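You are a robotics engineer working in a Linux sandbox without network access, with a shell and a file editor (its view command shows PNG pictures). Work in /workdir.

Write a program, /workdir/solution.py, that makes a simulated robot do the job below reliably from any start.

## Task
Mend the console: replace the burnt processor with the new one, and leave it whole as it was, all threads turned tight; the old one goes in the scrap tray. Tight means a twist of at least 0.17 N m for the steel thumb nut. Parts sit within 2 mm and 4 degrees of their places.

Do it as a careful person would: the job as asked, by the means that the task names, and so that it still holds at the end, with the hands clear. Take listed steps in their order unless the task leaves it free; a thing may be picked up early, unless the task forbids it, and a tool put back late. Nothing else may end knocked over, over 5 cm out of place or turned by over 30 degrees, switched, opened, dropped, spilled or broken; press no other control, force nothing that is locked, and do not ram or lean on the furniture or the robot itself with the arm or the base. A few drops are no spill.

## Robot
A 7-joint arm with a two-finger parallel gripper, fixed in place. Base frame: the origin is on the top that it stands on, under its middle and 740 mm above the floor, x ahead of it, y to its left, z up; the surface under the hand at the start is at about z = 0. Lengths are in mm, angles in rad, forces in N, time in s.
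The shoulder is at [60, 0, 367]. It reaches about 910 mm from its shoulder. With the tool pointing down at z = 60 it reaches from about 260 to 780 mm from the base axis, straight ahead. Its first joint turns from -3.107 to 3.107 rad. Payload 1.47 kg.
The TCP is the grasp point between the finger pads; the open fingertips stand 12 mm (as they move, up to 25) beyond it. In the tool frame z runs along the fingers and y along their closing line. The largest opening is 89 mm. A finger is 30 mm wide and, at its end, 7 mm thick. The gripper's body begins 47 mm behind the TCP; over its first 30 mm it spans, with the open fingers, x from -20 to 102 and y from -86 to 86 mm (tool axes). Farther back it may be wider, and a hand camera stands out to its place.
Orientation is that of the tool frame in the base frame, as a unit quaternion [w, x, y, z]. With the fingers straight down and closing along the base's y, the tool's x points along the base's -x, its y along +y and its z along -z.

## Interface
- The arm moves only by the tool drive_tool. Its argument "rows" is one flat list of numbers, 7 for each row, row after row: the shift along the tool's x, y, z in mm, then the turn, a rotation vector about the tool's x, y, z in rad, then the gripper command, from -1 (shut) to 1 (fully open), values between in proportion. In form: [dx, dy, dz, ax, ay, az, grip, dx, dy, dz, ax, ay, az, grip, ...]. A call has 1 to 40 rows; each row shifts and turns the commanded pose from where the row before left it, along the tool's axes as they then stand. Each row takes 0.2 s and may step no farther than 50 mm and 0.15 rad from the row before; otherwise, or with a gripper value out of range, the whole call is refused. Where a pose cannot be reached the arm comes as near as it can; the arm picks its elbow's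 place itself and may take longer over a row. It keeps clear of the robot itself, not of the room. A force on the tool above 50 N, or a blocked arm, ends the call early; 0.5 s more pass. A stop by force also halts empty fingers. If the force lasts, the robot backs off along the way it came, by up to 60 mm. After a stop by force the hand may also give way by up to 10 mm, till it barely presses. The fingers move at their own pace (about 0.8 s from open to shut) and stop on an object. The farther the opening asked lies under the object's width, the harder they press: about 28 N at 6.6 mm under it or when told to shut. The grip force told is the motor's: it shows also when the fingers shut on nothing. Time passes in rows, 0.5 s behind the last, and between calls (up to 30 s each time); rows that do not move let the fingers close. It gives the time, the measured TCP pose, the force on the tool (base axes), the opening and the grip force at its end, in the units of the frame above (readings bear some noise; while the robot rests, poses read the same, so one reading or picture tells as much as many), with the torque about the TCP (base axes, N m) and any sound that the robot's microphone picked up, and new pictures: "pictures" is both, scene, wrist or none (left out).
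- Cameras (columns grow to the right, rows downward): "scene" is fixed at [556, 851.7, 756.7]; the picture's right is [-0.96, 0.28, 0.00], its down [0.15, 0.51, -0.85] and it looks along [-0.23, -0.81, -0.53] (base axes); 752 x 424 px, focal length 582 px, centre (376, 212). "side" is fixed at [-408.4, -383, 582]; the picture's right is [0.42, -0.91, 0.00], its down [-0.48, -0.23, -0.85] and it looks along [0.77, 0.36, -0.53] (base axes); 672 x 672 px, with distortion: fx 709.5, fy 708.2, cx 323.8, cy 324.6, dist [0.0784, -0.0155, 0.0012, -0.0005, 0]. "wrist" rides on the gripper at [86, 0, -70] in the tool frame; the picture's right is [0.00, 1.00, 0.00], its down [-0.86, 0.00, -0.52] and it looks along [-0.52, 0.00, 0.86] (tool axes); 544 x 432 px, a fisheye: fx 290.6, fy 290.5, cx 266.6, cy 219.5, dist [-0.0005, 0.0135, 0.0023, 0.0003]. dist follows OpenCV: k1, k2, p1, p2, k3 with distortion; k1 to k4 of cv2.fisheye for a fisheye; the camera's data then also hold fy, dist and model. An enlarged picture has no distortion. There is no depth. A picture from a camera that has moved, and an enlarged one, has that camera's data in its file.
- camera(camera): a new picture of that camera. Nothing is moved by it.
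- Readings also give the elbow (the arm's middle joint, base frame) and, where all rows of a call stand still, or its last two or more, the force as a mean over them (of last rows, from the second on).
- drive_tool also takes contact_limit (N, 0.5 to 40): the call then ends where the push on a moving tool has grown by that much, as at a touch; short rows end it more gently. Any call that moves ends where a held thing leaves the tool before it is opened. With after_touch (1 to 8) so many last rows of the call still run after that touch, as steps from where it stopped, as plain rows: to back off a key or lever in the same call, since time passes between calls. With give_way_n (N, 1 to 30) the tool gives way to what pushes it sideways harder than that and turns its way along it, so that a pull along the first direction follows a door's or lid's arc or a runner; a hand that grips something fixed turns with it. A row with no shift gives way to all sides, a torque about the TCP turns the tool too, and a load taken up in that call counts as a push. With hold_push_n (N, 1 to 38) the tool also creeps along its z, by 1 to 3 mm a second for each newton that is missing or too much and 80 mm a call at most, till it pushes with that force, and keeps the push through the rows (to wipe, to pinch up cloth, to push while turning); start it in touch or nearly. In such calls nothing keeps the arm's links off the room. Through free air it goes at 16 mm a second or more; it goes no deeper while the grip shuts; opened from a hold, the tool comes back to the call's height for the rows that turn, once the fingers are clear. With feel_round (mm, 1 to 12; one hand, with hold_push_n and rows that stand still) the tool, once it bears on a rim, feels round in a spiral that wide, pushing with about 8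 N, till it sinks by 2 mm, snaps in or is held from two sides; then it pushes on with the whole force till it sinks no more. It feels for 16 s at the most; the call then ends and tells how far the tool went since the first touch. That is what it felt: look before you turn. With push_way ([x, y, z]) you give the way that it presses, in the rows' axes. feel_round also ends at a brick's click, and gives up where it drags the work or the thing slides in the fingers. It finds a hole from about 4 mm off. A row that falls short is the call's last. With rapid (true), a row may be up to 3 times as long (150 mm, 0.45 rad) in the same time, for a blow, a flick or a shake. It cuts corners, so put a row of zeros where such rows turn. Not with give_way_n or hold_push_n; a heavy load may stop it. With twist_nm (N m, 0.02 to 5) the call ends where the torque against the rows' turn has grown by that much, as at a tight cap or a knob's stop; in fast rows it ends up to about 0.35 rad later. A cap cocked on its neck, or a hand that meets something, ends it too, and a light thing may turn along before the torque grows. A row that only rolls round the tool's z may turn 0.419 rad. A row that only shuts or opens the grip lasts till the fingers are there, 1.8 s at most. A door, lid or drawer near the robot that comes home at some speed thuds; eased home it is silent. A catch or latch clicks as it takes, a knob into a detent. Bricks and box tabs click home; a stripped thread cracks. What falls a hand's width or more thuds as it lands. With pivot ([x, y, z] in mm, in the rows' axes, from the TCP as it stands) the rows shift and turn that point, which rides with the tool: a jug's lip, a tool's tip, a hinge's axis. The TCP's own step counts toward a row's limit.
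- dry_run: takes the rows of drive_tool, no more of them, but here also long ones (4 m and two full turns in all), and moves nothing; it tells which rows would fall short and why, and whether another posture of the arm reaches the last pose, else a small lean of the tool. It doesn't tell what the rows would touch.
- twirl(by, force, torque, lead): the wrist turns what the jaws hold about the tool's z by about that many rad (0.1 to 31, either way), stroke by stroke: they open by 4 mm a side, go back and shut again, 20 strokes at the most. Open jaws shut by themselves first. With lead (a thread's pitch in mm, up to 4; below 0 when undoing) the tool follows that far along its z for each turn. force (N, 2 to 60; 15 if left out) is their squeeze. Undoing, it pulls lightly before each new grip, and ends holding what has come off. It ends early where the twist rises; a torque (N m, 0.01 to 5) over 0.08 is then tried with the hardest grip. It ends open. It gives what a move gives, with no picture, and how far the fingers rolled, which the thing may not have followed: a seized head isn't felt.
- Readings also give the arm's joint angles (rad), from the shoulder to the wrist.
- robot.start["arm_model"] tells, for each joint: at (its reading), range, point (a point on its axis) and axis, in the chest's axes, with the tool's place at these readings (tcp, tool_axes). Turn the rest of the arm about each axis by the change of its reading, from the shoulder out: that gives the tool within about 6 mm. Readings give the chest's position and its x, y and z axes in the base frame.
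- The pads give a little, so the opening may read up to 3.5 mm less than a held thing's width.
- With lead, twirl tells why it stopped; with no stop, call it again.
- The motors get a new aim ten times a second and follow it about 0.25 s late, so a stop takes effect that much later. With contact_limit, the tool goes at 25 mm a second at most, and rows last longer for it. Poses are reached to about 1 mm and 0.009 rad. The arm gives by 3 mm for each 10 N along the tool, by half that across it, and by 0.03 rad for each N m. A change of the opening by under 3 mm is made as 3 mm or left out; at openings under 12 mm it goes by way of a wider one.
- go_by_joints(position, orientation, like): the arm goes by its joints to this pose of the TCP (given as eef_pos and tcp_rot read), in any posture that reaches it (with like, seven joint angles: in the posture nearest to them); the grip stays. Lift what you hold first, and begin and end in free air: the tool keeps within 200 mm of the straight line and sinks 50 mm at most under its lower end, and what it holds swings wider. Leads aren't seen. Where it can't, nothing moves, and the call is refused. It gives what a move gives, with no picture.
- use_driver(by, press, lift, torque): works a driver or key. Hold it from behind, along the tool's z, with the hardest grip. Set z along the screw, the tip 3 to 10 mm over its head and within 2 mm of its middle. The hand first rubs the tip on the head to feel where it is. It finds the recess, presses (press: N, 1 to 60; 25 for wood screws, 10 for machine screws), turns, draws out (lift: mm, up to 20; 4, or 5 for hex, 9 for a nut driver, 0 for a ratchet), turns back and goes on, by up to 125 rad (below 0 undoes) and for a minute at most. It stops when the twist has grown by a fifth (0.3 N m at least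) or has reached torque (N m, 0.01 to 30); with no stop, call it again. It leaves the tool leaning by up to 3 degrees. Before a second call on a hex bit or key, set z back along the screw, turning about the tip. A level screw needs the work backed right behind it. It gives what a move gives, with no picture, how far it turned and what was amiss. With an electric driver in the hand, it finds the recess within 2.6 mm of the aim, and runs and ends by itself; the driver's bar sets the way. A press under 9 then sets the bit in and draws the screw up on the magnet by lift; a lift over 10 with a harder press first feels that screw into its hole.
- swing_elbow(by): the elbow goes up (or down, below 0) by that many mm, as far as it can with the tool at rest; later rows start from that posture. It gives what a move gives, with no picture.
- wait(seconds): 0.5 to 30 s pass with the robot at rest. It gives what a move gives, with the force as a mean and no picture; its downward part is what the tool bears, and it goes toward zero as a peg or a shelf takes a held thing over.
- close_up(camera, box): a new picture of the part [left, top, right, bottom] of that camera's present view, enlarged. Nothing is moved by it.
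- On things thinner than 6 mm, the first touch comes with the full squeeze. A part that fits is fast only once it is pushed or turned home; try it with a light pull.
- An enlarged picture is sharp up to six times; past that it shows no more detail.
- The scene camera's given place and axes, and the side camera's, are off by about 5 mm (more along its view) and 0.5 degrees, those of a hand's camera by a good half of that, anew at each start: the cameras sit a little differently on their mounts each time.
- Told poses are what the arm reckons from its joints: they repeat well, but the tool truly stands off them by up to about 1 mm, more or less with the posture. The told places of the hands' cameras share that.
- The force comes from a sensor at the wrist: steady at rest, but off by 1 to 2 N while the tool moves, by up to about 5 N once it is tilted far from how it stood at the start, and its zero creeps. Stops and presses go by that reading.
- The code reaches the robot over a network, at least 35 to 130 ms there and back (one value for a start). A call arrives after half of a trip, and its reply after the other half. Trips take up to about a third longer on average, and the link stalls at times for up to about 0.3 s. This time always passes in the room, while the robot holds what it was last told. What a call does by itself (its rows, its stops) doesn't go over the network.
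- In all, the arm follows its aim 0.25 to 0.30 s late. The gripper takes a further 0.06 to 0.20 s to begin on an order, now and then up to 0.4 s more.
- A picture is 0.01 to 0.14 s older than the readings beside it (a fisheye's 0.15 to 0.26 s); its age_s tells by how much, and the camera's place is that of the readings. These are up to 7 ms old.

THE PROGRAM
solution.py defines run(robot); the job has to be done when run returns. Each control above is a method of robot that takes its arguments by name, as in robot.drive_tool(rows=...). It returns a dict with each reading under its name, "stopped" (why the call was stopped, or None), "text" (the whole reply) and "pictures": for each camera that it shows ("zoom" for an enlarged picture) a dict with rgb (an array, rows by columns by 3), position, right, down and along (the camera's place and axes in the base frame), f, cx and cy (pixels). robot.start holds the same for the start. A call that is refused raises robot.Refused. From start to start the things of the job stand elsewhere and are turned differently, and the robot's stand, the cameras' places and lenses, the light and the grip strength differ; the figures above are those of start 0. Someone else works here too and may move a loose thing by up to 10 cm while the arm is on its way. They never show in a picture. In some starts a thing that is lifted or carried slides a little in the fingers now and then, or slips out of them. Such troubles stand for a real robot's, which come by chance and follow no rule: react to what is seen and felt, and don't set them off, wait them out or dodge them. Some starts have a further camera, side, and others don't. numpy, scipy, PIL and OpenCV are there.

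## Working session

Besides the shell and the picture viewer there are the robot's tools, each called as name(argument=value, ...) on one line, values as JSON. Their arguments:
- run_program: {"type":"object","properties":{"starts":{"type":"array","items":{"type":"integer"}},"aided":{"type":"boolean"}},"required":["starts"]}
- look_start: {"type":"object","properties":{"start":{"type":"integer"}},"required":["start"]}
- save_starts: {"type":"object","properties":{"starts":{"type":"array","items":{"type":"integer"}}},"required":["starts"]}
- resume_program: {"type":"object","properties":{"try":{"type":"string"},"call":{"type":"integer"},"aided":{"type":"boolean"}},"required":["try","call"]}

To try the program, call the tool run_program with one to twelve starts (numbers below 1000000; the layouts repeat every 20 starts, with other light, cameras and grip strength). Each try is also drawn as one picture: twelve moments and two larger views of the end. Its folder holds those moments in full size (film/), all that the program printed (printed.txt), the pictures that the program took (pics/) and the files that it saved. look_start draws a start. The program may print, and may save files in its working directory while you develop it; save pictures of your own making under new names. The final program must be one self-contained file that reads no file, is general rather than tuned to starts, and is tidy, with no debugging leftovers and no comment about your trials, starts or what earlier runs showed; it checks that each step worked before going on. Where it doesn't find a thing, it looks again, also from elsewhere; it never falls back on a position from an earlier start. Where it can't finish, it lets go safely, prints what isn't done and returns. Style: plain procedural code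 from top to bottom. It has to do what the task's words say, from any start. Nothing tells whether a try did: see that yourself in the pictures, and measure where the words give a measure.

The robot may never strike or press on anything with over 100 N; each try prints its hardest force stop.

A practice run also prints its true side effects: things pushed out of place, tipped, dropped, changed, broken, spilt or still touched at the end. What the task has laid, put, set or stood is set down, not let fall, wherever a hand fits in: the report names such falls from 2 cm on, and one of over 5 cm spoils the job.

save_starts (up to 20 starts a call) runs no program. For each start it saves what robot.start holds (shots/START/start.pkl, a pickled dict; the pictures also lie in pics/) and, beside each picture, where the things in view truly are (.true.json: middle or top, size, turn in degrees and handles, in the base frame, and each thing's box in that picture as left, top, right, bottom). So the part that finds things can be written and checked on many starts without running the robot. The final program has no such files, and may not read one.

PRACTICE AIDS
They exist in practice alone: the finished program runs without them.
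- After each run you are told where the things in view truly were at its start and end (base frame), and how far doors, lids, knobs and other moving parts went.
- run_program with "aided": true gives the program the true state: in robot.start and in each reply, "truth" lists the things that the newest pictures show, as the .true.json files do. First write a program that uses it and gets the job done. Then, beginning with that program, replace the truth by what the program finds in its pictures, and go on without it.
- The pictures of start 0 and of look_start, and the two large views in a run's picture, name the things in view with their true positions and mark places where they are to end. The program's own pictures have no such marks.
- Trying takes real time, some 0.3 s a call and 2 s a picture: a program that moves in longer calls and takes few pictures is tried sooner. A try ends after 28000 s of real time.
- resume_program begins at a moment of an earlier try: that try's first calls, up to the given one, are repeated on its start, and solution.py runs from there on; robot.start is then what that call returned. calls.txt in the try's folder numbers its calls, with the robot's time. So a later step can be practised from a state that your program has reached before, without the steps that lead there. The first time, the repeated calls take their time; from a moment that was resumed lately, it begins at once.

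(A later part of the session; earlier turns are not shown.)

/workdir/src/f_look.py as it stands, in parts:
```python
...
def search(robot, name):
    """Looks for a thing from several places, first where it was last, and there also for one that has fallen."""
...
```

```bash
cd /workdir; grep -v "< sight console\|< locate\|< sight_on" runs/019_start66/log.txt | cut -c1-220 | sed -n '/> put_on new/,$p'
```

```text
 363  565.1 > put_on new processor
 363  565.1 .> pick new processor
 366  570.5 ....< sight new processor P(734.1,441.2,10.0 y45.6 t0.0) = P(733.7,443.0,10.0 y45.6 t0.0) q[0.99, 0.99, 0.99, 0.99]
 370  579.1 ...< line_up H(733.7,443.0,60.3 h45.6 l28.6) = None err [ 0.24 -0.08 -0.93] [-3. -1. -2.]
 371  581.2 ..< reach_for new processor = P(733.7,443.0,10.0 y45.6 t0.0) H(733.2,442.7,34.9 h45.5 l28.6) j3 0.2
 374  584.1 ...< measure_held [2 2 0.20] = True [-12.25   0.07  21.72] [  -6. -505.   -8.] w44.0 q[0.91]
 375  585.6 ...< lower -10.00 6 = True H(733.4,443.0,44.8 h45.5 l28.6) F[-0.9, 0.5, -1.1] [232.84 -0.36 0.01]
 376  587.5 ...< lower -28.13 6 = True H(733.5,442.6,72.7 h45.5 l28.6) F[-0.7, 0.0, -1.4] [232.48 27.54 0.01]
 376  587.5 ..< lift new processor P(733.7,443.0,10.0 y45.6 t0.0) = True 
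 376  587.5 .< pick new processor = True 
 376  587.5 .> park new processor
 376  587.5 ..< free_place new processor = P(497.0,223.3,0.0 y45.5 t0.0) 
 376  587.5 ...< low_way H(497.3,223.4,24.9 h45.2 l28.9) = [20] 
 379  593.4 ...< measure_held  = True [-11.56   0.2   21.13] [   6. -492.   -7.] w44.0 q[0.98]
 381  597.5 ....! drive_tool {'contact_limit': 3} [496.4, 224.0, 30.0] w44.0 F[-0.9, 0.2, -0.4] j[ 0.2 -0.3] stopped in row 5: the force on the tool changed by as much as was asked; the commanded pose now lies on the row
 381  597.5 ...< lower 18 3 = False H(496.3,223.4,30.0 h45.1 l28.4) F[-0.9, 0.2, -0.4] [179.18 -14.32 0.00]
 383  598.6 ...< measure_held  = True [-11.64   0.37  20.6 ] [  19. -489.    3.] w44.0 q[0.97]
 384  599.9 ..< set_down P(497.0,223.3,0.0 y45.5 t0.0) = False 
 384  599.9 ..< free_place new processor = P(394.3,324.2,0.0 y135.5 t0.0) 
 384  599.9 ...< low_way H(393.3,324.0,23.6 h135.4 l28.0) = [11] 
 387  606.0 ...< measure_held  = True [-12.05   0.25  21.44] [   9. -451.   -1.] w44.0 q[1.0]
 389  610.4 ....! drive_tool {'contact_limit': 3} [393.0, 325.9, 29.7] w44.0 F[-0.3, -0.3, -0.3] j[ 0.9 -1.3] stopped in row 6: the force on the tool changed by as much as was asked; the commanded pose now lies on the ro
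 389  610.4 ...< lower 18 3 = False H(392.9,325.3,29.7 h135.1 l25.6) F[-0.3, -0.3, -0.3] [300.99 -15.07 1.57]
 391  611.5 ...< measure_held  = True [-12.11   0.13  21.7 ] [   5. -452.   -4.] w44.0 q[0.98]
 393  618.1 ...< lower -110.30 6 = True H(392.7,325.3,139.5 h135.1 l25.5) F[-0.3, 0.2, -0.9] 
 393  618.1 ..< set_down P(394.3,324.2,0.0 y135.5 t0.0) = True 
 393  618.1 .< park new processor = None 
 393  618.1 .> pick new processor
 396  621.1 ....< sight new processor P(394.2,324.4,4.9 y135.4 t0.3) = P(394.1,324.0,-0.0 y135.4 t0.0) q[0.99, 0.99, 0.99, 0.99]
 402  633.0 ...< line_up H(394.1,324.0,49.2 h135.4 l0.0) = None err [ 0.08  0.08 -0.5 ] [-1. -2.  2.]
 403  635.0 ..< reach_for new processor = P(394.1,324.0,-0.0 y135.4 t0.0) H(393.9,323.8,24.2 h135.5 l-0.0) j3 0.8
 406  637.9 ...< measure_held [2 2 0.20] = True [ 0.72  0.31 25.45] [-3. -3.  1.] w44.0 q[0.99]
 407  639.4 ...< lower -10.00 6 = True H(394.0,323.6,34.3 h135.4 l-0.1) F[-0.5, -0.1, -1.0] [301.46 -11.39 1.57]
 408  641.6 ...< lower -39.15 6 = True H(393.6,324.1,73.5 h135.5 l-0.3) F[-0.7, -0.3, -1.0] [301.91 27.81 1.57]
 408  641.6 ..< lift new processor P(394.1,324.0,-0.0 y135.4 t0.0) = True 
 408  641.6 .< pick new processor = True 
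 408  641.6 .> put_on_seat new processor
 408  641.6 ..< low_way H(674.8,216.6,45.7 h45.6 l0.2) = [21] 
 413  649.3 ..< measure_held  = True [ 8.40e-01 -1.00e-02  2.76e+01] [ -2. -10.  -1.] w44.0 q[0.99]
 418  653.5 ..< measure_held  = True [ 0.78  0.   27.51] [ -4. -12.  -3.] w44.0 q[0.99]
 424  660.1 ..< line_up H(675.1,216.1,55.1 h45.4 l0.7) = None err [0.1  0.14 0.43] [4. 1. 4.]
 425  661.7 ...! drive_tool {'contact_limit': 4} [675.2, 216.6, 50.0] w44.0 F[-1.1, -0.4, -0.3] j[ 0.5 -0.1] stopped in row 5: the force on the tool changed by as much as was asked; the commanded pose now lies on the row
 425  661.7 ..< lower 10.44 4 = False H(675.1,216.0,50.0 h45.6 l0.8) F[-1.1, -0.4, -0.3] [0.06 1.94 0.00]
 427  662.9 ..< measure_held  = True [ 0.83  0.42 27.77] [ -3. -10.  -2.] w44.0 q[0.97]
 428  664.5 ...! drive_tool {'contact_limit': 7} [675.3, 216.5, 50.0] w44.0 F[-0.8, -0.4, -0.5] j[ 0.5 -0.1] stopped in row 3: the force on the tool changed by as much as was asked; the commanded pose now lies on the row
 428  664.5 ..< lower 4.77 7 = False H(675.2,215.9,50.0 h45.6 l0.8) F[-0.8, -0.4, -0.5] [0.58 1.67 0.01]
 430  665.6 ..< measure_held  = True [ 0.86  0.28 27.75] [ -2. -11.  -1.] w44.0 q[0.99]
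 431  667.3 ...! drive_tool {'contact_limit': 10} [675.1, 216.6, 49.6] w44.0 F[-1.0, -0.2, -0.9] j[ 0.5 -0.2] stopped in row 3: the force on the tool changed by as much as was asked; the commanded pose now lies on the ro
 431  667.3 ..< lower 4.69 10 = False H(675.0,216.0,49.6 h45.6 l0.8) F[-1.0, -0.2, -0.9] [0.23 1.29 0.01]
 433  668.4 ..< measure_held  = True [ 0.84  0.4  27.81] [-4. -9. -2.] w44.0 q[0.99]
 434  670.5 ..< lower -26.00 6 = True H(675.6,216.3,76.1 h45.6 l0.8) F[-0.7, 0.2, -1.3] [0.81 27.73 0.01]
 434  670.5 ..< low_way H(674.8,216.4,48.4 h45.5 l0.5) = [H(675.0,216.0,75.8 h45.6 l0.8) H(674.9,216.2,75.8 h45.6 l0.7) H(674.8,216.4,75.8 h45.5 l0.5)] 
 439  674.2 ..< measure_held  = True [ 0.95  0.28 27.74] [-1. -8. -3.] w44.0 q[0.99]
 444  678.5 ..< measure_held  = True [ 0.92  0.19 27.89] [-0. -8. -1.] w44.0 q[0.98]
 452  687.3 ..< line_up H(675.1,216.2,55.4 h45.5 l0.5) = None err [-0.    0.15 -0.25] [0. 1. 2.]
 453  689.1 ...! drive_tool {'contact_limit': 4} [675.1, 216.5, 48.3] w44.0 F[-0.7, -0.4, -0.4] j[ 0.5 -0.2] stopped in row 5: the force on the tool changed by as much as was asked; the commanded pose now lies on the row
 453  689.1 ..< lower 9.75 4 = False H(675.0,215.9,48.3 h45.6 l0.4) F[-0.7, -0.4, -0.4] [0.37 -0.05 0.00]
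 455  690.2 ..< measure_held  = True [ 0.9   0.3  27.87] [ -2. -10.  -1.] w44.0 q[0.99]
 456  692.3 ...! drive_tool {'contact_limit': 12} [674.9, 216.6, 48.2] w44.0 F[-0.8, -0.1, -0.3] j[ 0.5 -0.1] stopped in row 6: the force on the tool changed by as much as was asked; the commanded pose now lies on the ro
 456  692.3 ..< lower 6 12 = False H(674.8,216.0,48.2 h45.5 l0.6) F[-0.8, -0.1, -0.3] [0.38 -0.13 0.00]
 458  698.0 ..< lower -91.90 6 = True H(674.4,215.8,139.7 h45.5 l0.7) F[-0.7, 0.0, -0.6] 
 458  698.0 .< put_on_seat new processor = True 
 463  702.2 .< sits_right new processor = True 
 463  702.2 < put_on new processor = None 
 463  702.2 > put_on heat sink
 463  702.2 .> pick heat sink
 466  706.8 ....< sight heat sink P(411.7,246.1,-0.0 y45.0 t0.0) = P(411.7,246.0,-0.0 y45.1 t0.0) q[0.98, 0.98, 0.98]
 474  719.7 ...< line_up H(411.7,246.0,49.0 h45.1 l0.0) = None err [-0.06  0.1  -0.1 ] [-1. -3.  4.]
 475  721.8 ..< reach_for heat sink = P(411.7,246.0,-0.0 y45.1 t0.0) H(412.0,246.2,23.6 h45.3 l0.0) j3 0.4
 478  724.9 ...< measure_held [2 2 0.20] = True [-0.56  0.03 24.22] [1. 1. 0.] w52.0 q[0.83]
 479  726.5 ...< lower -10.00 6 = True H(411.7,245.9,33.8 h45.3 l-0.1) F[-0.6, -0.2, -1.9] [266.53 -19.82 0.01]
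 480  731.6 ...< lower -106.20 6 = True H(411.8,245.8,138.8 h45.3 l-0.2) F[-0.6, 0.1, -1.9] [266.37 85.18 0.01]
 480  731.6 ..< lift heat sink P(411.7,246.0,-0.0 y45.1 t0.0) = True 
 480  731.6 .< pick heat sink = True 
 480  731.6 .> put_on_seat heat sink
 485  736.6 ..< measure_held  = True [-0.14  0.15 24.21] [ 1.  3. -0.] w52.0 q[0.84]
 490  741.2 ..< measure_held  = True [-0.2  -0.03 23.74] [ 2.  3. -1.] w52.0 q[0.86]
 496  747.8 ..< line_up H(676.0,217.2,110.5 h45.5 l-0.2) = None err [-0.23  0.07 -0.03] [1. 5. 2.]
 497  754.6 ...! drive_tool {'contact_limit': 4} [676.7, 217.9, 53.9] w52.0 F[-1.1, -0.4, -0.2] j[ 0.5 -0.2] stopped in row 30: the force on the tool changed by as much as was asked; the commanded pose now lies on the ro
 497  754.6 ..< lower 59.97 4 = False H(676.6,217.3,53.9 h45.6 l-0.3) F[-1.1, -0.4, -0.2] [0.47 0.37 0.00]
 499  755.7 ..< measure_held  = True [-0.32  0.21 23.92] [4. 2. 0.] w52.0 q[0.87]
 501  761.5 ..< lower -86.30 6 = True H(676.1,217.5,140.3 h45.6 l-0.3) F[-0.5, -0.1, -0.6] 
 501  761.5 .< put_on_seat heat sink = True 
 506  765.7 .< sits_right heat sink = True 
 506  765.7 < put_on heat sink = None 
 506  765.7 > put_on fan
 506  765.7 .> pick fan
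 509  769.4 ....< sight fan P(520.9,368.2,-0.0 y45.8 t0.0) = P(521.5,368.3,0.0 y45.8 t0.0) q[1.0, 1.0, 1.0]
 515  780.0 ...< line_up H(521.5,368.3,49.8 h45.8 l0.0) = None err [-0.19 -0.02 -0.2 ] [ 0.  4. -0.]
 516  782.1 ..< reach_for fan = P(521.5,368.3,0.0 y45.8 t0.0) H(521.2,368.3,25.3 h45.8 l-0.2) j3 0.5
 519  785.0 ...< measure_held [2 2 0.20] = True [-0.37  0.42 25.16] [-2.  7.  0.] w50.0 q[0.99]
 520  786.5 ...< lower -10.00 6 = True H(521.3,368.2,34.9 h45.8 l-0.2) F[-1.0, -0.3, -0.8] [216.13 -45.79 0.00]
 521  791.6 ...< lower -105.10 6 = True H(521.4,367.9,141.0 h45.8 l-0.2) F[-0.7, 0.0, -1.2] [215.80 60.31 0.00]
 521  791.6 ..< lift fan P(521.5,368.3,0.0 y45.8 t0.0) = True 
 521  791.6 .< pick fan = True 
 521  791.6 .> put_on_seat fan
 526  796.8 ..< measure_held  = True [-0.12  0.05 25.  ] [-2.  9. -1.] w50.0 q[0.96]
 531  801.7 ..< measure_held  = True [ 0.05  0.51 25.17] [-2.  9. -1.] w50.0 q[0.96]
 540  811.7 ..< line_up H(675.9,217.3,99.7 h45.5 l-0.5) = None err [-0.1   0.04  0.26] [-2. -7.  3.]
 541  814.9 ...! drive_tool {'contact_limit': 4} [676.4, 217.7, 80.5] w50.0 F[-0.8, -0.1, 0.1] j[ 0.5 -0.2] stopped in row 12: the force on the tool changed by as much as was asked; the commanded pose now lies on the row
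 541  814.9 ..< lower 22.26 4 = False H(676.3,217.1,80.5 h45.6 l-0.3) F[-0.8, -0.1, 0.1] [0.66 -0.24 0.01]
 543  816.1 ..< measure_held  = True [-0.11  0.13 24.96] [-0. 11. -1.] w50.0 q[0.98]
 545  820.5 ..< lower -59.60 6 = True H(675.8,217.7,140.7 h45.6 l-0.3) F[-1.0, 0.0, -0.7] 
 545  820.5 .< put_on_seat fan = True 
 550  824.6 .< sits_right fan = True 
 550  824.6 < put_on fan = None 
 550  824.6 > put_on first nut
 550  824.6 .> pick first nut
 553  828.3 ....< sight first nut P(621.2,348.8,-0.0 y44.6 t0.0) = P(621.5,348.9,0.0 y44.6 t0.0) q[0.91, 0.91, 0.91]
 559  838.5 ...< line_up H(621.5,348.9,51.2 h45.6 l0.0) = None err [-0.02 -0.26  0.4 ] [4. 2. 1.]
 560  840.6 ..< reach_for first nut = P(621.5,348.9,0.0 y44.6 t0.0) H(621.1,349.2,26.6 h45.6 l0.1) j3 0.5
 563  843.0 ...< measure_held [2 2 0.20] = True [-0.73  0.56 27.28] [-1.  3. 16.] w24.0 q[0.84]
 564  844.5 ...< lower -10.00 6 = True H(621.0,349.0,36.0 h45.5 l-0.1) F[-0.9, 0.2, -1.0] [131.48 -61.82 0.00]
 565  849.3 ...< lower -104.00 6 = True H(621.6,348.9,141.1 h45.5 l-0.2) F[-0.9, 0.2, -1.3] [130.93 43.28 0.00]
 565  849.3 ..< lift first nut P(621.5,348.9,0.0 y44.6 t0.0) = True 
 565  849.3 .< pick first nut = True 
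 565  849.3 .> put_on_seat first nut
 570  853.9 ..< measure_held  = True [-0.67  0.23 27.36] [-2.  3. 16.] w24.0 q[0.86]
 575  858.3 ..< measure_held  = True [-0.7   0.42 27.14] [-1.  3. 16.] w24.0 q[0.85]
 581  865.1 ..< line_up H(716.0,257.0,113.4 h45.5 l0.0) = None err [0.03 0.16 0.19] [-2. -1.  3.]
 582  866.9 ...! drive_tool {'contact_limit': 4} [716.0, 257.7, 108.7] w24.0 F[-1.3, -0.2, -0.6] j[ 0.5 -0.2] stopped in row 5: the force on the tool changed by as much as was asked; the commanded pose now lies on the ro
 582  866.9 ..< lower 19.19 4 = False H(715.9,257.1,108.7 h45.6 l-0.2) F[-1.3, -0.2, -0.6] [0.10 11.29 0.00]
 584  868.0 ..< measure_held  = True [-0.66  0.3  27.4 ] [-2.  3. 16.] w24.0 q[0.88]
 585  869.6 ...! drive_tool {'contact_limit': 7} [715.9, 257.6, 108.6] w24.0 F[-1.4, -0.2, -0.8] j[ 0.5 -0.2] stopped in row 4: the force on the tool changed by as much as was asked; the commanded pose now lies on the ro
 585  869.6 ..< lower 14.13 7 = False H(715.8,257.0,108.6 h45.6 l-0.2) F[-1.4, -0.2, -0.8] [0.26 10.93 0.00]
 587  870.7 ..< measure_held  = True [-0.68  0.22 27.45] [-2.  3. 16.] w24.0 q[0.87]
 588  872.6 ...! drive_tool {'contact_limit': 10} [715.9, 257.6, 108.5] w24.0 F[-1.2, -0.3, -0.7] j[ 0.5 -0.2] stopped in row 5: the force on the tool changed by as much as was asked; the commanded pose now lies on the r
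 588  872.6 ..< lower 14.08 10 = False H(715.8,257.0,108.5 h45.6 l-0.2) F[-1.2, -0.3, -0.7] [0.33 10.78 0.00]
 590  873.7 ..< measure_held  = True [-0.66  0.23 27.4 ] [-2.  2. 16.] w24.0 q[0.84]
 591  876.0 ..< lower -31.40 6 = True H(715.6,257.3,140.3 h45.6 l-0.0) F[-0.8, 0.0, -1.2] [0.58 42.63 0.00]
 596  880.0 ..< measure_held  = True [-0.68  0.42 27.1 ] [-1.  2. 16.] w24.0 q[0.9]
 601  884.4 ..< measure_held  = True [-0.66  0.29 27.05] [-2.  2. 16.] w24.0 q[0.86]
 605  888.8 ..< line_up H(716.0,256.9,113.5 h45.5 l0.0) = None err [ 0.19 -0.04  0.28] [ 4. -0.  1.]
 606  890.5 ...! drive_tool {'contact_limit': 4} [716.1, 257.3, 107.8] w24.0 F[-1.2, -0.3, -1.1] j[ 0.5 -0.2] stopped in row 5: the force on the tool changed by as much as was asked; the commanded pose now lies on the ro
 606  890.5 ..< lower 19.27 4 = False H(716.0,256.7,107.8 h45.5 l0.2) F[-1.2, -0.3, -1.1] [0.12 10.27 0.01]
 608  891.6 ..< measure_held  = True [-0.67  0.33 26.71] [-2.  2. 16.] w24.0 q[0.9]
 609  893.7 ...! drive_tool {'contact_limit': 7} [715.7, 257.1, 101.8] w24.0 F[-1.6, 0.0, -0.2] j[ 0.5 -0.2] stopped in row 6: the force on the tool changed by as much as was asked; the commanded pose now lies on the row
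 609  893.7 ..< lower 13.81 7 = False H(715.6,256.5,101.8 h45.5 l0.2) F[-1.6, 0.0, -0.2] [0.52 4.61 0.01]
 611  894.9 ..< measure_held  = True [-0.7   0.35 27.02] [-1.  2. 16.] w24.0 q[0.91]
 613  898.6 ..< lower -38.40 6 = True H(716.5,256.5,140.9 h45.5 l0.2) F[-1.1, 0.1, -0.7] 
 613  898.6 .< put_on_seat first nut = True 
 618  903.1 .< sits_right first nut = True 
 618  903.1 < put_on first nut = None 
 618  903.1 > run_down first nut
 634  921.2 ..< line_up H(715.7,256.6,129.2 h45.6 l0.0) = None err [ 0.25 -0.57  0.59] [-2. -1. -3.]
 635  923.2 .< reach_for first nut 2 = P(715.8,256.7,76.0 y45.6 t0.0) H(715.3,256.5,103.0 h45.5 l-0.1) j3 0.4
 635  923.2 .> turn_nut -5.62
 713 1043.4 ..! drive_tool {} [715.9, 256.8, 97.0] w24.0 F[0.0, -0.3, 0.0] j[0.3 0.5] stopped in row 7: the torque grew by the amount asked; the commanded pose is now the measured one
 714 1044.5 .< turn_nut -5.62 = False 
 723 1054.8 ..< line_up H(715.7,256.8,124.1 h45.6 l0.0) = None err [-0.12 -0.22 -0.09] [3. 3. 1.]
 724 1056.8 .< reach_for first nut 2 = P(715.7,256.8,70.9 y45.6 t0.0) H(715.7,256.6,99.0 h45.6 l0.1) j3 0.4
 724 1056.8 .> turn_nut -0.51
 727 1060.4 ..! drive_tool {} [715.4, 257.1, 98.3] w24.0 F[-1.8, -0.2, -0.1] j[ 0.5 -0.8] stopped in row 2: the torque grew by the amount asked; the commanded pose is now the measured one
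 728 1061.6 .< turn_nut -0.51 = False 
 728 1061.6 < run_down first nut = None 
 728 1061.6 > put_on second nut
 728 1061.6 .> pick second nut
 731 1064.9 ....< sight second nut P(545.2,270.0,-0.0 y45.0 t0.0) = P(545.3,269.9,-0.0 y45.0 t0.0) q[0.93, 0.93, 0.93]
 735 1073.1 ...< line_up H(545.3,269.9,51.2 h45.6 l0.0) = None err [ 0.11 -0.04  0.6 ] [-2. -1. -1.]
 736 1075.2 ..< reach_for second nut = P(545.3,269.9,-0.0 y45.0 t0.0) H(545.1,270.1,26.2 h45.5 l-0.0) j3 0.4
 739 1077.8 ...< measure_held [2 2 0.20] = True [-0.87  0.21 26.99] [ 1. -1. 10.] w24.0 q[0.88]
 740 1079.2 ...< lower -10.00 6 = True H(545.0,270.3,35.7 h45.5 l-0.0) F[-0.3, 0.1, -0.1] [131.08 -61.37 0.00]
 741 1084.0 ...< lower -104.30 6 = True H(545.3,270.1,140.9 h45.5 l0.0) F[-0.6, 0.1, -0.5] [130.66 43.83 0.00]
 741 1084.0 ..< lift second nut P(545.3,269.9,-0.0 y45.0 t0.0) = True 
 741 1084.0 .< pick second nut = True 
 741 1084.0 .> put_on_seat second nut
 746 1088.9 ..< measure_held  = True [-0.82  0.32 27.34] [ 2. -1. 10.] w24.0 q[0.9]
 751 1093.3 ..< measure_held  = True [-8.500e-01  1.000e-02  2.682e+01] [ 1. -0. 10.] w24.0 q[0.92]
 760 1103.1 ..< line_up H(636.8,178.1,113.2 h45.6 l0.0) = None err [-0.37 -0.25 -0.16] [-4. -2. -1.]
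 761 1104.8 ...! drive_tool {'contact_limit': 4} [636.9, 178.4, 107.6] w24.0 F[-0.3, 0.2, -0.3] j[ 0.5 -0.2] stopped in row 6: the force on the tool changed by as much as was asked; the commanded pose now lies on the row
 761 1104.8 ..< lower 18.84 4 = False H(636.8,177.8,107.6 h45.5 l-0.1) F[-0.3, 0.2, -0.3] [0.46 10.44 0.00]
 763 1106.0 ..< measure_held  = True [-0.81  0.14 26.98] [ 1. -1. 10.] w24.0 q[0.92]
 764 1108.2 ...! drive_tool {'contact_limit': 7} [636.4, 178.5, 101.5] w24.0 F[-1.1, -0.1, 0.4] j[ 0.4 -0.2] stopped in row 7: the force on the tool changed by as much as was asked; the commanded pose now lies on the row
 764 1108.2 ..< lower 13.58 7 = False H(636.3,177.9,101.5 h45.5 l-0.1) F[-1.1, -0.1, 0.4] [0.51 4.18 0.00]
 766 1109.3 ..< measure_held  = True [-0.84  0.14 26.81] [ 1. -1. 10.] w24.0 q[0.92]
 768 1112.8 ..< lower -38.30 6 = True H(636.3,178.0,139.9 h45.5 l-0.1) F[-0.3, 0.0, 0.1] 
 768 1112.8 .< put_on_seat second nut = True 
 773 1116.9 .< sits_right second nut = True 
 773 1116.9 < put_on second nut = None 
 773 1116.9 > tighten second nut
 773 1116.9 .> run_down second nut
 786 1130.9 ...< line_up H(636.3,177.1,128.7 h45.6 l0.0) = None err [ 0.33 -0.11  0.31] [ 1. -2. -4.]
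 787 1133.0 ..< reach_for second nut 2 = P(636.3,177.1,75.5 y45.6 t0.0) H(636.7,177.0,103.7 h45.4 l0.1) j3 0.4
 787 1133.0 ..> turn_nut -4.62
 830 1202.8 ...! drive_tool {} [636.3, 178.0, 99.8] w24.8 F[-1.2, 0.0, -0.3] j[0.3 0.4] stopped in row 5: the torque grew by the amount asked; the commanded pose is now the measured one
 831 1204.1 ..< turn_nut -4.62 = False 
 840 1214.3 ...< line_up H(636.5,177.4,125.7 h45.6 l0.0) = None err [ 0.1   0.05 -0.25] [ 3. -3.  3.]
 841 1216.4 ..< reach_for second nut 2 = P(636.5,177.4,72.5 y45.6 t0.0) H(636.5,177.7,100.6 h45.8 l0.3) j3 0.4
 841 1216.4 ..> turn_nut -1.77
 844 1220.0 ...! drive_tool {} [636.1, 178.2, 100.9] w24.0 F[-1.9, 0.0, -0.3] j[ 0.6 -1.1] stopped in row 2: the torque grew by the amount asked; the commanded pose is now the measured one
 845 1221.1 ..< turn_nut -1.77 = False 
 854 1231.8 ...< line_up H(636.3,177.4,125.6 h45.6 l0.0) = None err [ 0.02 -0.32  0.48] [ 2.  1. -1.]
 855 1233.9 ..< reach_for second nut 2 = P(636.3,177.4,72.4 y45.6 t0.0) H(636.4,177.2,100.3 h45.5 l0.0) j3 0.4
 855 1233.9 ..> turn_nut -1.69
 858 1237.6 ...! drive_tool {} [636.0, 177.4, 100.5] w24.0 F[0.2, 0.5, -0.1] j[ 0.6 -1.1] stopped in row 2: the torque grew by the amount asked; the commanded pose is now the measured one
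 859 1238.6 ..< turn_nut -1.69 = False 
 870 1251.6 ...< line_up H(636.2,177.4,125.5 h45.6 l0.0) = None err [ 0.34 -0.   -0.28] [-1.  2. -2.]
 871 1253.7 ..< reach_for second nut 2 = P(636.2,177.4,72.3 y45.6 t0.0) H(636.3,177.3,100.7 h45.5 l-0.1) j3 0.4
 871 1253.7 ..> turn_nut -1.55
 874 1257.4 ...! drive_tool {} [636.2, 177.8, 100.8] w24.0 F[-1.2, 0.2, -0.1] j[ 0.6 -1. ] stopped in row 2: the torque grew by the amount asked; the commanded pose is now the measured one
 875 1258.6 ..< turn_nut -1.55 = False 
 888 1273.5 ...< line_up H(636.3,177.5,125.6 h45.6 l0.0) = None err [ 0.03  0.23 -0.28] [-6. -0.  0.]
 889 1275.6 ..< reach_for second nut 2 = P(636.3,177.5,72.4 y45.6 t0.0) H(636.1,177.9,100.8 h45.6 l-0.2) j3 0.4
 889 1275.6 ..> turn_nut -1.71
 892 1279.0 ...! drive_tool {} [636.2, 178.1, 100.8] w24.8 F[-2.0, -0.7, 1.1] j[ 0.6 -1.1] stopped in row 2: the torque grew by the amount asked; the commanded pose is now the measured one
 893 1280.1 ..< turn_nut -1.71 = False 
 902 1291.0 ...< line_up H(636.5,177.5,125.5 h45.6 l0.0) = None err [ 0.03 -0.2  -0.21] [4. 2. 0.]
 903 1293.2 ..< reach_for second nut 2 = P(636.5,177.5,72.3 y45.6 t0.0) H(636.7,177.3,101.0 h45.6 l0.1) j3 0.4
 903 1293.2 ..> turn_nut -1.73
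 906 1297.8 ...! drive_tool {} [636.2, 178.0, 100.8] w24.0 F[-1.4, -0.2, -0.1] j[ 0.5 -0.3] stopped in row 3: the torque grew by the amount asked; the commanded pose is now the measured one
 907 1299.1 ..< turn_nut -1.73 = False 
 907 1299.1 > withdraw 
 908 1300.7 < withdraw  = None 
```

```bash
cd /workdir && for d in runs/019_start* runs/016_start* runs/014_start*; do echo -n "$d: "; python3 - $d <<'E'
import re,sys
L=open(sys.argv[1]+'/log.txt').read().split('\n')
out={'first':[], 'second':[]}
for l in L:
    m=re.search(r'< locate (first|second) nut = P\(([-\d.]+),([-\d.]+),([-\d.]+)',l)
    if m and float(m.group(4))>60: out[m.group(1)].append(round(float(m.group(4))-70,1))
print(out['first'],out['second'])
E
done
```

```text
runs/019_start62: [0.2, 4.3, 4.8, 4.7, 0.5, 0.3, 0.4] [0.2, 4.8, 4.6, 4.6, 0.9, 0.3, 0.0, 0.1, 0.1]
runs/019_start63: [-0.1, 4.5, 5.0, 5.0, 0.1, 0.6, 0.7] [0.2, 4.6, 5.2, 5.3, 0.3, 0.2, 1.1, 1.0]
runs/019_start64: [0.0, 5.0, 4.9, 4.9, 0.2, 0.2, 0.2] [0.1, 4.9, 5.0, 4.8, 0.6, 0.0, 0.3, 0.0]
runs/019_start65: [0.2, 4.6, 4.9, 4.9, 0.4, 0.4, 0.5] [0.3, 5.5, 4.8, 4.8, 0.4, 0.1, 0.0, 0.1]
runs/019_start66: [0.7, 4.7, 6.2, 6.0, 0.9] [0.5, 4.7, 5.5, 5.5, 2.5, 2.4, 2.3, 2.4, 2.3]
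runs/019_start67: [0.0, 5.1, 4.9, 4.9, 0.4, 0.5, 0.5] [0.5, 4.8, 5.2, 5.0, 0.6, 0.1, 0.1, 0.1]
runs/019_start68: [0.1, 4.7, 4.8, 4.8, 0.3, 0.3, 0.2] [0.2, 4.6, 5.0, 5.1, 0.4, 0.1, 0.4, 0.0]
runs/019_start69: [0.1, 5.2, 5.0, 5.1, 0.6, 0.4, 0.5] [0.3, 4.7, 5.2, 5.2, 0.5, -0.1, 0.3, 0.0]
runs/019_start70: [0.0, 4.4, 4.8, 4.8, 0.2, 0.1, 0.2] [0.0, 4.7, 5.0, 4.9, 0.5, -0.2, -0.4, -0.1]
runs/019_start71: [0.0, 4.6, 4.9, 4.8, 0.3, 0.3, 0.0] [0.0, 4.9, 4.8, 4.7, 0.5, -0.2, -0.4, -0.4]
runs/019_start72: [-0.1, 5.0, 5.0, 5.0, 0.2, 0.3, 0.2] [0.1, 5.1, 4.9, 4.9, 0.5, 0.0, 0.0, -0.1]
runs/019_start73: [0.1, 5.4, 5.0, 5.0, 0.5, 0.6, 0.1] [0.0, 4.8, 4.8, 4.7, 0.7, 0.2, -0.1, 0.1]
runs/016_start40: [-0.1, 4.1, 5.6, 5.6, 1.1, 0.4, 0.0] [0.3, 5.2, 5.0, 4.9, 0.4, 0.1, 0.0, 0.1]
runs/016_start41: [0.0, 4.3, 4.8, 4.7, 0.4, 0.4, -0.1] [0.4, 4.6, 5.3, 5.3, 0.6, 0.2, 0.1, 0.1]
runs/016_start42: [0.4, 5.0, 5.1, 5.0, 0.4, 0.4, 0.3] [0.4, 4.8, 5.3, 5.2, 0.6, 0.3, 0.5, 0.4]
runs/016_start43: [-0.2, 5.0, 4.7, 4.8, 0.4, 0.4, 0.1] [0.2, 4.9, 4.4, 4.6, 0.8, -0.2, -0.1, -0.1]
runs/016_start44: [0.5, 5.4, 5.4, 5.3, 0.2, 0.6, 0.5] [0.1, 4.9, 5.3, 5.4, 0.5, 0.5, 0.6, 0.5]
runs/016_start45: [-0.1, 4.4, 4.5, 4.6, 0.4, 0.4, 0.2] [0.0, 4.5, 4.8, 4.8, 0.4, -0.3, -0.1, -0.2]
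runs/016_start46: [0.6, 4.9, 4.7, 5.1, 0.1, 0.5, 0.2] [0.3, 4.6, 5.2, 5.4, 0.5, 0.5, 0.4, 0.5]
runs/016_start47: [0.1, 5.0, 4.6, 4.6, 0.6, 0.6, 0.3] [0.5, 5.4, 5.0, 5.0, 0.5, -0.3, -0.1, 0.1]
runs/016_start48: [0.0, 4.5, 5.0, 4.7, 0.5, 0.5, 0.2] [0.2, 4.5, 4.7, 4.6, 0.9, 0.0, 0.1, 0.0]
runs/016_start49: [0.2, 4.7, 4.9, 5.0, 0.2, 0.1, 0.3] [0.0, 5.0, 4.8, 4.7, 0.4, 0.0, 0.1, 0.1]
runs/016_start50: [-0.1, 4.3, 5.0, 4.9, 0.5, 0.5, 0.3] [0.1, 4.9, 5.1, 5.1, 0.6, 0.2, 0.3, 0.0]
runs/016_start51: [0.3, 5.3, 4.9, 5.1, 0.2, 0.3, 0.2] [0.4, 4.7, 5.2, 5.3, 0.7, 0.4, 0.2, 0.3]
runs/014_start20: [0.3, 4.3, 5.0, 5.1, 0.4, 0.6, 0.1] [0.2, 4.6, 5.1, 5.0, 0.7, 0.3, 0.2, 0.5]
runs/014_start23: [-0.1, 4.2, 4.8, 4.6, 0.5, 0.6, 0.1] [0.4, 4.4, 5.0, 4.9, 0.3, -0.4, 0.0, -0.1]
runs/014_start26: [0.7, 4.8, 4.9, 6.1, 5.3, 5.3, 0.2, 0.2, 0.3] [0.6, 4.8, 5.4, 5.5, 1.0, 0.7, 0.5, 0.8]
runs/014_start28: [0.0, 4.4, 4.8, 4.9, 0.3, 0.3, 0.2] [-0.1, 4.5, 4.7, 4.7, 0.2, -0.2, -0.3, -0.1]
runs/014_start29: [0.2, 4.3, 4.7, 4.7, 0.3, 0.6, 0.3] [0.2, 4.8, 4.8, 4.8, 0.4, 0.0, 0.0, -0.1]
runs/014_start31: [0.0, 5.0, 4.8, 4.8, 0.4, 0.3, 0.2] [0.2, 4.4, 5.0, 4.8, 0.4, -0.3, -0.2, -0.1]
runs/014_start33: [0.1, 5.5, 4.9, 5.1, 0.5, 0.4, 0.4] [0.3, 5.1, 5.1, 5.1, 0.5, 0.3, 0.1, 0.2]
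runs/014_start37: [-0.1, 5.3, 5.0, 5.0, 0.4, 0.5, 0.3] [0.1, 5.2, 4.6, 4.8, 0.4, -0.2, 0.1, -0.4]
runs/014_start38: [0.1, 5.2, 4.8, 5.0, 0.4, 0.4, 0.1] [-0.1, 5.0, 4.7, 4.9, 0.3, -0.1, -0.2, 0.1]
runs/014_start39: [0.0, 4.8, 4.9, 5.0, 0.5, 0.4, 0.2] [0.2, 4.5, 4.6, 4.6, 1.2, 0.2, -0.4, 0.2, 0.1]
```

```bash
cd /workdir && grep "< locate \(first\|second\) nut\|< locate fan\|< locate heat" runs/019_start66/log.txt | cut -c1-230; echo; grep "< locate \(first\|second\) nut" runs/019_start63/log.txt | tail -8| cut -c1-230; cat x_t.py | head -60
```

```text
  34   72.2 ...< locate first nut = P(715.3,256.6,70.7 y45.5 t0.0) q[0.89, 0.89, 0.89] T[714.0, 256.0, 76.0]y-135.0t0 T[635.0, 177.0, 76.0]y-135.0t0
 126  211.1 ...< locate first nut = P(715.3,256.5,74.7 y45.5 t0.1) q[0.91, 0.9, 0.9] T[715.0, 256.0, 81.0]y96.0t0 T[635.0, 177.0, 76.0]y-135.0t0
 150  247.6 .< locate first nut = P(621.2,348.8,-0.0 y44.6 t0.0) q[0.89, 0.89, 0.89] T[621.0, 348.0, 7.0]y93.0t0 T[635.0, 177.0, 76.0]y-135.0t0
 155  252.7 ...< locate second nut = P(635.9,177.3,70.5 y45.6 t0.0) q[0.91, 0.91, 0.29] T[621.0, 348.0, 7.0]y93.0t0 T[635.0, 177.0, 76.0]y-135.0t0
 240  382.1 ...< locate second nut = P(636.0,177.4,74.7 y45.6 t0.1) q[0.86, 0.87, 0.88] T[621.0, 348.0, 7.0]y93.0t0 T[636.0, 177.0, 81.0]y95.0t0
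 266  420.2 .< locate second nut = P(545.2,270.0,-0.0 y45.0 t0.0) q[0.86, 0.87, 0.84] T[621.0, 348.0, 7.0]y93.0t0 T[545.0, 269.0, 7.0]y91.0t0
 271  425.2 ...< locate fan = P(675.2,217.1,55.5 y45.9 t0.3) q[0.98, 0.98, 0.98] T[674.0, 216.0, 62.0]y-135.0t0
 295  463.5 .< locate fan = P(520.9,368.2,-0.0 y45.8 t0.0) q[1.0, 1.0, 1.0] T[521.0, 368.0, 8.0]y-135.0t0
 300  468.9 ...< locate heat sink = P(675.5,216.7,29.6 y45.9 t0.3) q[0.98, 0.98, 0.49] T[675.0, 216.0, 48.0]y-135.0t0
 328  514.5 .< locate heat sink = P(411.7,246.1,-0.0 y45.0 t0.0) q[0.94, 0.94, 0.94] T[411.0, 246.0, 19.0]y-136.0t0
 466  706.8 ...< locate heat sink = P(411.7,246.0,-0.0 y45.1 t0.0) q[0.98, 0.98, 0.98] T[411.0, 246.0, 19.0]y-136.0t0
 506  765.7 ..< locate heat sink = P(675.7,217.1,30.1 y45.8 t0.4) q[0.99, 0.99, 0.51] T[674.0, 217.0, 48.0]y-135.0t0
 509  769.4 ...< locate fan = P(521.5,368.3,0.0 y45.8 t0.0) q[1.0, 1.0, 1.0] T[521.0, 368.0, 8.0]y-135.0t0
 550  824.6 ..< locate fan = P(676.7,216.9,55.9 y45.7 t0.3) q[0.98, 0.98, 0.98] T[675.0, 216.0, 63.0]y-135.0t0
 553  828.3 ...< locate first nut = P(621.5,348.9,0.0 y44.6 t0.0) q[0.91, 0.91, 0.91] T[621.0, 348.0, 7.0]y93.0t0 T[545.0, 269.0, 7.0]y91.0t0
 618  903.1 ..< locate first nut = P(715.8,256.8,76.2 y45.6 t0.0) q[0.56, 0.84, 0.84] T[714.0, 256.0, 81.0]y92.0t0 T[545.0, 269.0, 7.0]y91.0t0
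 623  907.6 ..< locate first nut = P(715.8,256.7,76.0 y45.6 t0.0) q[0.66, 0.9, 0.9] T[714.0, 256.0, 81.0]y92.0t0 T[545.0, 269.0, 7.0]y91.0t0
 719 1048.9 ..< locate first nut = P(715.7,256.8,70.9 y45.6 t0.0) q[0.83, 0.84, 0.88] T[714.0, 256.0, 76.0]y132.0t0 T[545.0, 269.0, 7.0]y91.0t0
 731 1064.9 ...< locate second nut = P(545.3,269.9,-0.0 y45.0 t0.0) q[0.93, 0.93, 0.93] T[714.0, 256.0, 76.0]y121.0t0 T[545.0, 269.0, 7.0]y91.0t0
 773 1116.9 ..< locate second nut = P(636.4,177.4,75.5 y45.6 t0.0) q[0.82, 0.83, 0.84] T[714.0, 256.0, 76.0]y121.0t0 T[635.0, 177.0, 81.0]y91.0t0
 778 1121.3 ...< locate second nut = P(636.3,177.1,75.5 y45.6 t0.0) q[0.88, 0.88, 0.88] T[714.0, 256.0, 76.0]y121.0t0 T[635.0, 177.0, 81.0]y91.0t0
 836 1209.2 ...< locate second nut = P(636.5,177.4,72.5 y45.6 t0.0) q[0.87, 0.87, 0.88] T[714.0, 256.0, 76.0]y121.0t0 T[635.0, 177.0, 78.0]y161.0t0
 850 1226.7 ...< locate second nut = P(636.3,177.4,72.4 y45.6 t0.0) q[0.87, 0.88, 0.84] T[714.0, 256.0, 76.0]y121.0t0 T[635.0, 177.0, 78.0]y149.0t0
 864 1244.3 ...< locate second nut = P(636.2,177.4,72.3 y45.6 t0.0) q[0.89, 0.88, 0.89] T[714.0, 256.0, 76.0]y122.0t0 T[635.0, 177.0, 78.0]y139.0t0
 880 1263.9 ...< locate second nut = P(636.3,177.5,72.4 y45.6 t0.0) q[0.89, 0.9, 0.91] T[714.0, 256.0, 76.0]y122.0t0 T[635.0, 177.0, 78.0]y136.0t0
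 898 1285.8 ...< locate second nut = P(636.5,177.5,72.3 y45.6 t0.0) q[0.84, 0.88, 0.86] T[714.0, 256.0, 76.0]y122.0t0 T[635.0, 177.0, 78.0]y128.0t0

 676 1005.2 ..< locate second nut = P(315.7,-140.8,75.2 y45.1 t0.1) q[0.86, 0.86, 0.87] T[395.0, -62.0, 76.0]y82.0t0 T[316.0, -141.0, 81.0]y89.0t0
 681 1009.6 ...< locate second nut = P(315.7,-140.5,75.3 y45.1 t0.1) q[0.82, 0.82, 0.82] T[395.0, -62.0, 76.0]y82.0t0 T[316.0, -141.0, 81.0]y89.0t0
 768 1147.1 ...< locate second nut = P(315.2,-140.7,70.3 y45.0 t0.1) q[0.91, 0.91, 0.91] T[395.0, -62.0, 76.0]y82.0t0 T[316.0, -141.0, 76.0]y147.0t0
 784 1177.6 .< locate second nut = P(315.3,-141.2,70.2 y44.9 t0.1) q[0.86, 0.81, 0.83] T[395.0, -62.0, 76.0]y82.0t0 T[316.0, -141.0, 76.0]y13.0t0
 789 1182.7 ...< locate first nut = P(394.9,-62.1,70.6 y45.0 t0.0) q[0.9, 0.91, 0.9] T[395.0, -62.0, 76.0]y82.0t0 T[316.0, -141.0, 76.0]y13.0t0
 805 1208.9 .< locate first nut = P(395.6,-61.9,70.7 y45.0 t0.0) q[0.93, 0.93, 0.92] T[395.0, -62.0, 76.0]y20.0t0 T[316.0, -141.0, 76.0]y13.0t0
 810 1214.0 ...< locate second nut = P(316.2,-141.0,71.1 y45.0 t0.0) q[0.91, 0.9, 0.9] T[395.0, -62.0, 76.0]y20.0t0 T[316.0, -141.0, 76.0]y13.0t0
 826 1233.4 .< locate second nut = P(316.1,-141.1,71.0 y44.9 t0.0) q[0.86, 0.87, 0.2] T[395.0, -62.0, 76.0]y20.0t0 T[316.0, -140.0, 76.0]y13.0t0
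def _rows(robot, by, count, **o):
    r = note(robot.drive_tool(rows=[0, 0, 0, 0, 0, by / count, grip_command()] * count, **o))
    STATE["aim"] = STATE["tool"] if r["stopped"] else STATE["aim"] @ motion(turn=[0, 0, by])
    _log(f"ROLL {by} {o} j7 {STATE['joints'][6]:.2f} h {np.degrees(heading_of(STATE['tool'])):.1f} T{r['ft_torque']} F{r['ft_force']} w{r['grip_width']} g{r['grasp_force']} stop {bool(r['stopped'])}")
    return r
def survey(robot):
    name = "second nut"
    reach_for(robot, name, 2)
    roll(robot, 1.4 - STATE["joints"][6]); set_fingers(robot, 0); _rows(robot, 0.0, 2)
    for k in range(5): _rows(robot, -0.06, 1)
    _rows(robot, -2.4, 6); set_fingers(robot, 33.5)
    turn_nut(robot, 0.3)
    for k in range(4):
        roll(robot, -1.4 - STATE["joints"][6]); set_fingers(robot, 0); _rows(robot, 0.0, 2)
        r = _rows(robot, 2.8, 40, twist_nm=0.25); _rows(robot, 0.0, 2)
        set_fingers(robot, 33.5)
        if r["stopped"]: break
    locate(robot, name); reach_for(robot, name, 2)
    roll(robot, -1.4 - STATE["joints"][6]); set_fingers(robot, 0); _rows(robot, 0.0, 2)
    for k in range(14): _rows(robot, 0.1, 2)
    set_fingers(robot, 33.5); locate(robot, name)
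    raise Stuck("short")
```

```bash
cd /workdir && python3 - <<'E'
import re,glob,collections,numpy as np
seat={'new processor':20,'heat sink':29,'fan':55}
A=collections.defaultdict(list);B=collections.defaultdict(list);N=collections.Counter()
for d in sorted(glob.glob('runs/019_start*')+glob.glob('runs/016_start*')):
    L=open(d+'/log.txt').read().split('\n'); cur=None; seq=[]
    for i,l in enumerate(L):
        m=re.search(r'< sits_right (.*) = (\w+)',l)
        if m and m.group(1) in seat:
            z=float(re.search(r'= P\([-\d.]+,[-\d.]+,([-\d.]+)',L[i-1]).group(1))
            A[m.group(1)].append((round(z-seat[m.group(1)],1),m.group(2)[0]))
        m=re.search(r'> put_on_seat (.*)',l)
        if m: cur=m.group(1); seq=[]
        m=re.search(r'< lower ([\d.]+) (\d+) = False.*\[([-\d.]+) ([-\d.]+) ([-\d.]+)\]$',l)
        if m and cur and m.group(2)!='12': seq.append(float(m.group(4)))
        if '< put_on_seat' in l: B[cur].append(seq); cur=None
for k,v in A.items(): print(k,sorted(x for x,_ in v),[x for x in v if x[1]!='T'])
for k,v in B.items(): print(k,'final',sorted(round(s[-1],1) for s in v if s),'\n   multi',[np.round(s,1).tolist() for s in v if len(s)!=1])
E
```

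```text
new processor [-0.2, -0.2, -0.1, -0.1, 0.0, 0.0, 0.0, 0.0, 0.0, 0.1, 0.1, 0.1, 0.1, 0.1, 0.2, 0.2, 0.2, 0.2, 0.3, 0.3, 0.4, 0.5, 0.5, 0.5] []
heat sink [0.3, 0.3, 0.4, 0.4, 0.4, 0.4, 0.4, 0.4, 0.5, 0.5, 0.5, 0.5, 0.5, 0.6, 0.6, 0.6, 0.6, 0.6, 0.6, 0.7, 0.8, 0.9, 1.0, 1.1] []
fan [0.1, 0.2, 0.2, 0.2, 0.2, 0.2, 0.2, 0.2, 0.3, 0.3, 0.3, 0.4, 0.4, 0.4, 0.4, 0.4, 0.5, 0.5, 0.6, 0.6, 0.6, 0.6, 0.8, 0.9] []
new processor final [-0.5, -0.3, -0.3, -0.2, -0.1, -0.1, -0.1, -0.1, -0.1, -0.1, 0.0, -0.0, -0.0, 0.1, 0.1, 0.2, 0.2, 0.3, 0.3, 0.3, 0.3, 0.3, 0.3, 0.4] 
   multi [[1.7, 0.0], [2.1, 0.3], [1.8, 0.1], [1.8, 0.3], [1.9, 1.7, 1.3, -0.0], [1.6, -0.5], [1.5, -0.3]]
heat sink final [-0.3, -0.1, -0.1, 0.0, 0.0, 0.1, 0.1, 0.1, 0.1, 0.2, 0.2, 0.2, 0.2, 0.2, 0.3, 0.3, 0.4, 0.4, 0.5, 0.5, 0.5, 0.5, 0.6, 0.6] 
   multi [[51.9, 0.0]]
fan final [-0.2, -0.2, -0.2, -0.1, -0.1, -0.1, 0.0, -0.0, -0.0, 0.1, 0.1, 0.1, 0.2, 0.2, 0.2, 0.2, 0.3, 0.3, 0.3, 0.3, 0.4, 0.4, 0.4, 0.4] 
   multi [[14.0, 0.4]]
first nut final [3.6, 4.0, 4.1, 4.1, 4.2, 4.2, 4.2, 4.3, 4.3, 4.3, 4.4, 4.4, 4.5, 4.5, 4.5, 4.5, 4.5, 4.6, 4.6, 4.7, 4.7, 4.8, 4.8, 5.1] 
   multi [[11.2, 11.0, 10.4, 10.6, 10.3, 4.4], [10.9, 4.2], [11.3, 10.9, 10.8, 10.3, 4.6], [10.2, 4.3]]
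second nut final [3.5, 3.7, 3.7, 3.8, 4.0, 4.1, 4.1, 4.1, 4.2, 4.2, 4.3, 4.3, 4.3, 4.4, 4.4, 4.4, 4.4, 4.5, 4.5, 4.6, 4.6, 4.8, 4.9, 4.9] 
   multi [[6.6, 3.5], [11.4, 11.0, 10.9, 4.4], [10.9, 4.3], [10.1, 3.7], [10.9, 4.8], [10.4, 4.2], [9.8, 10.2, 3.7]]
```

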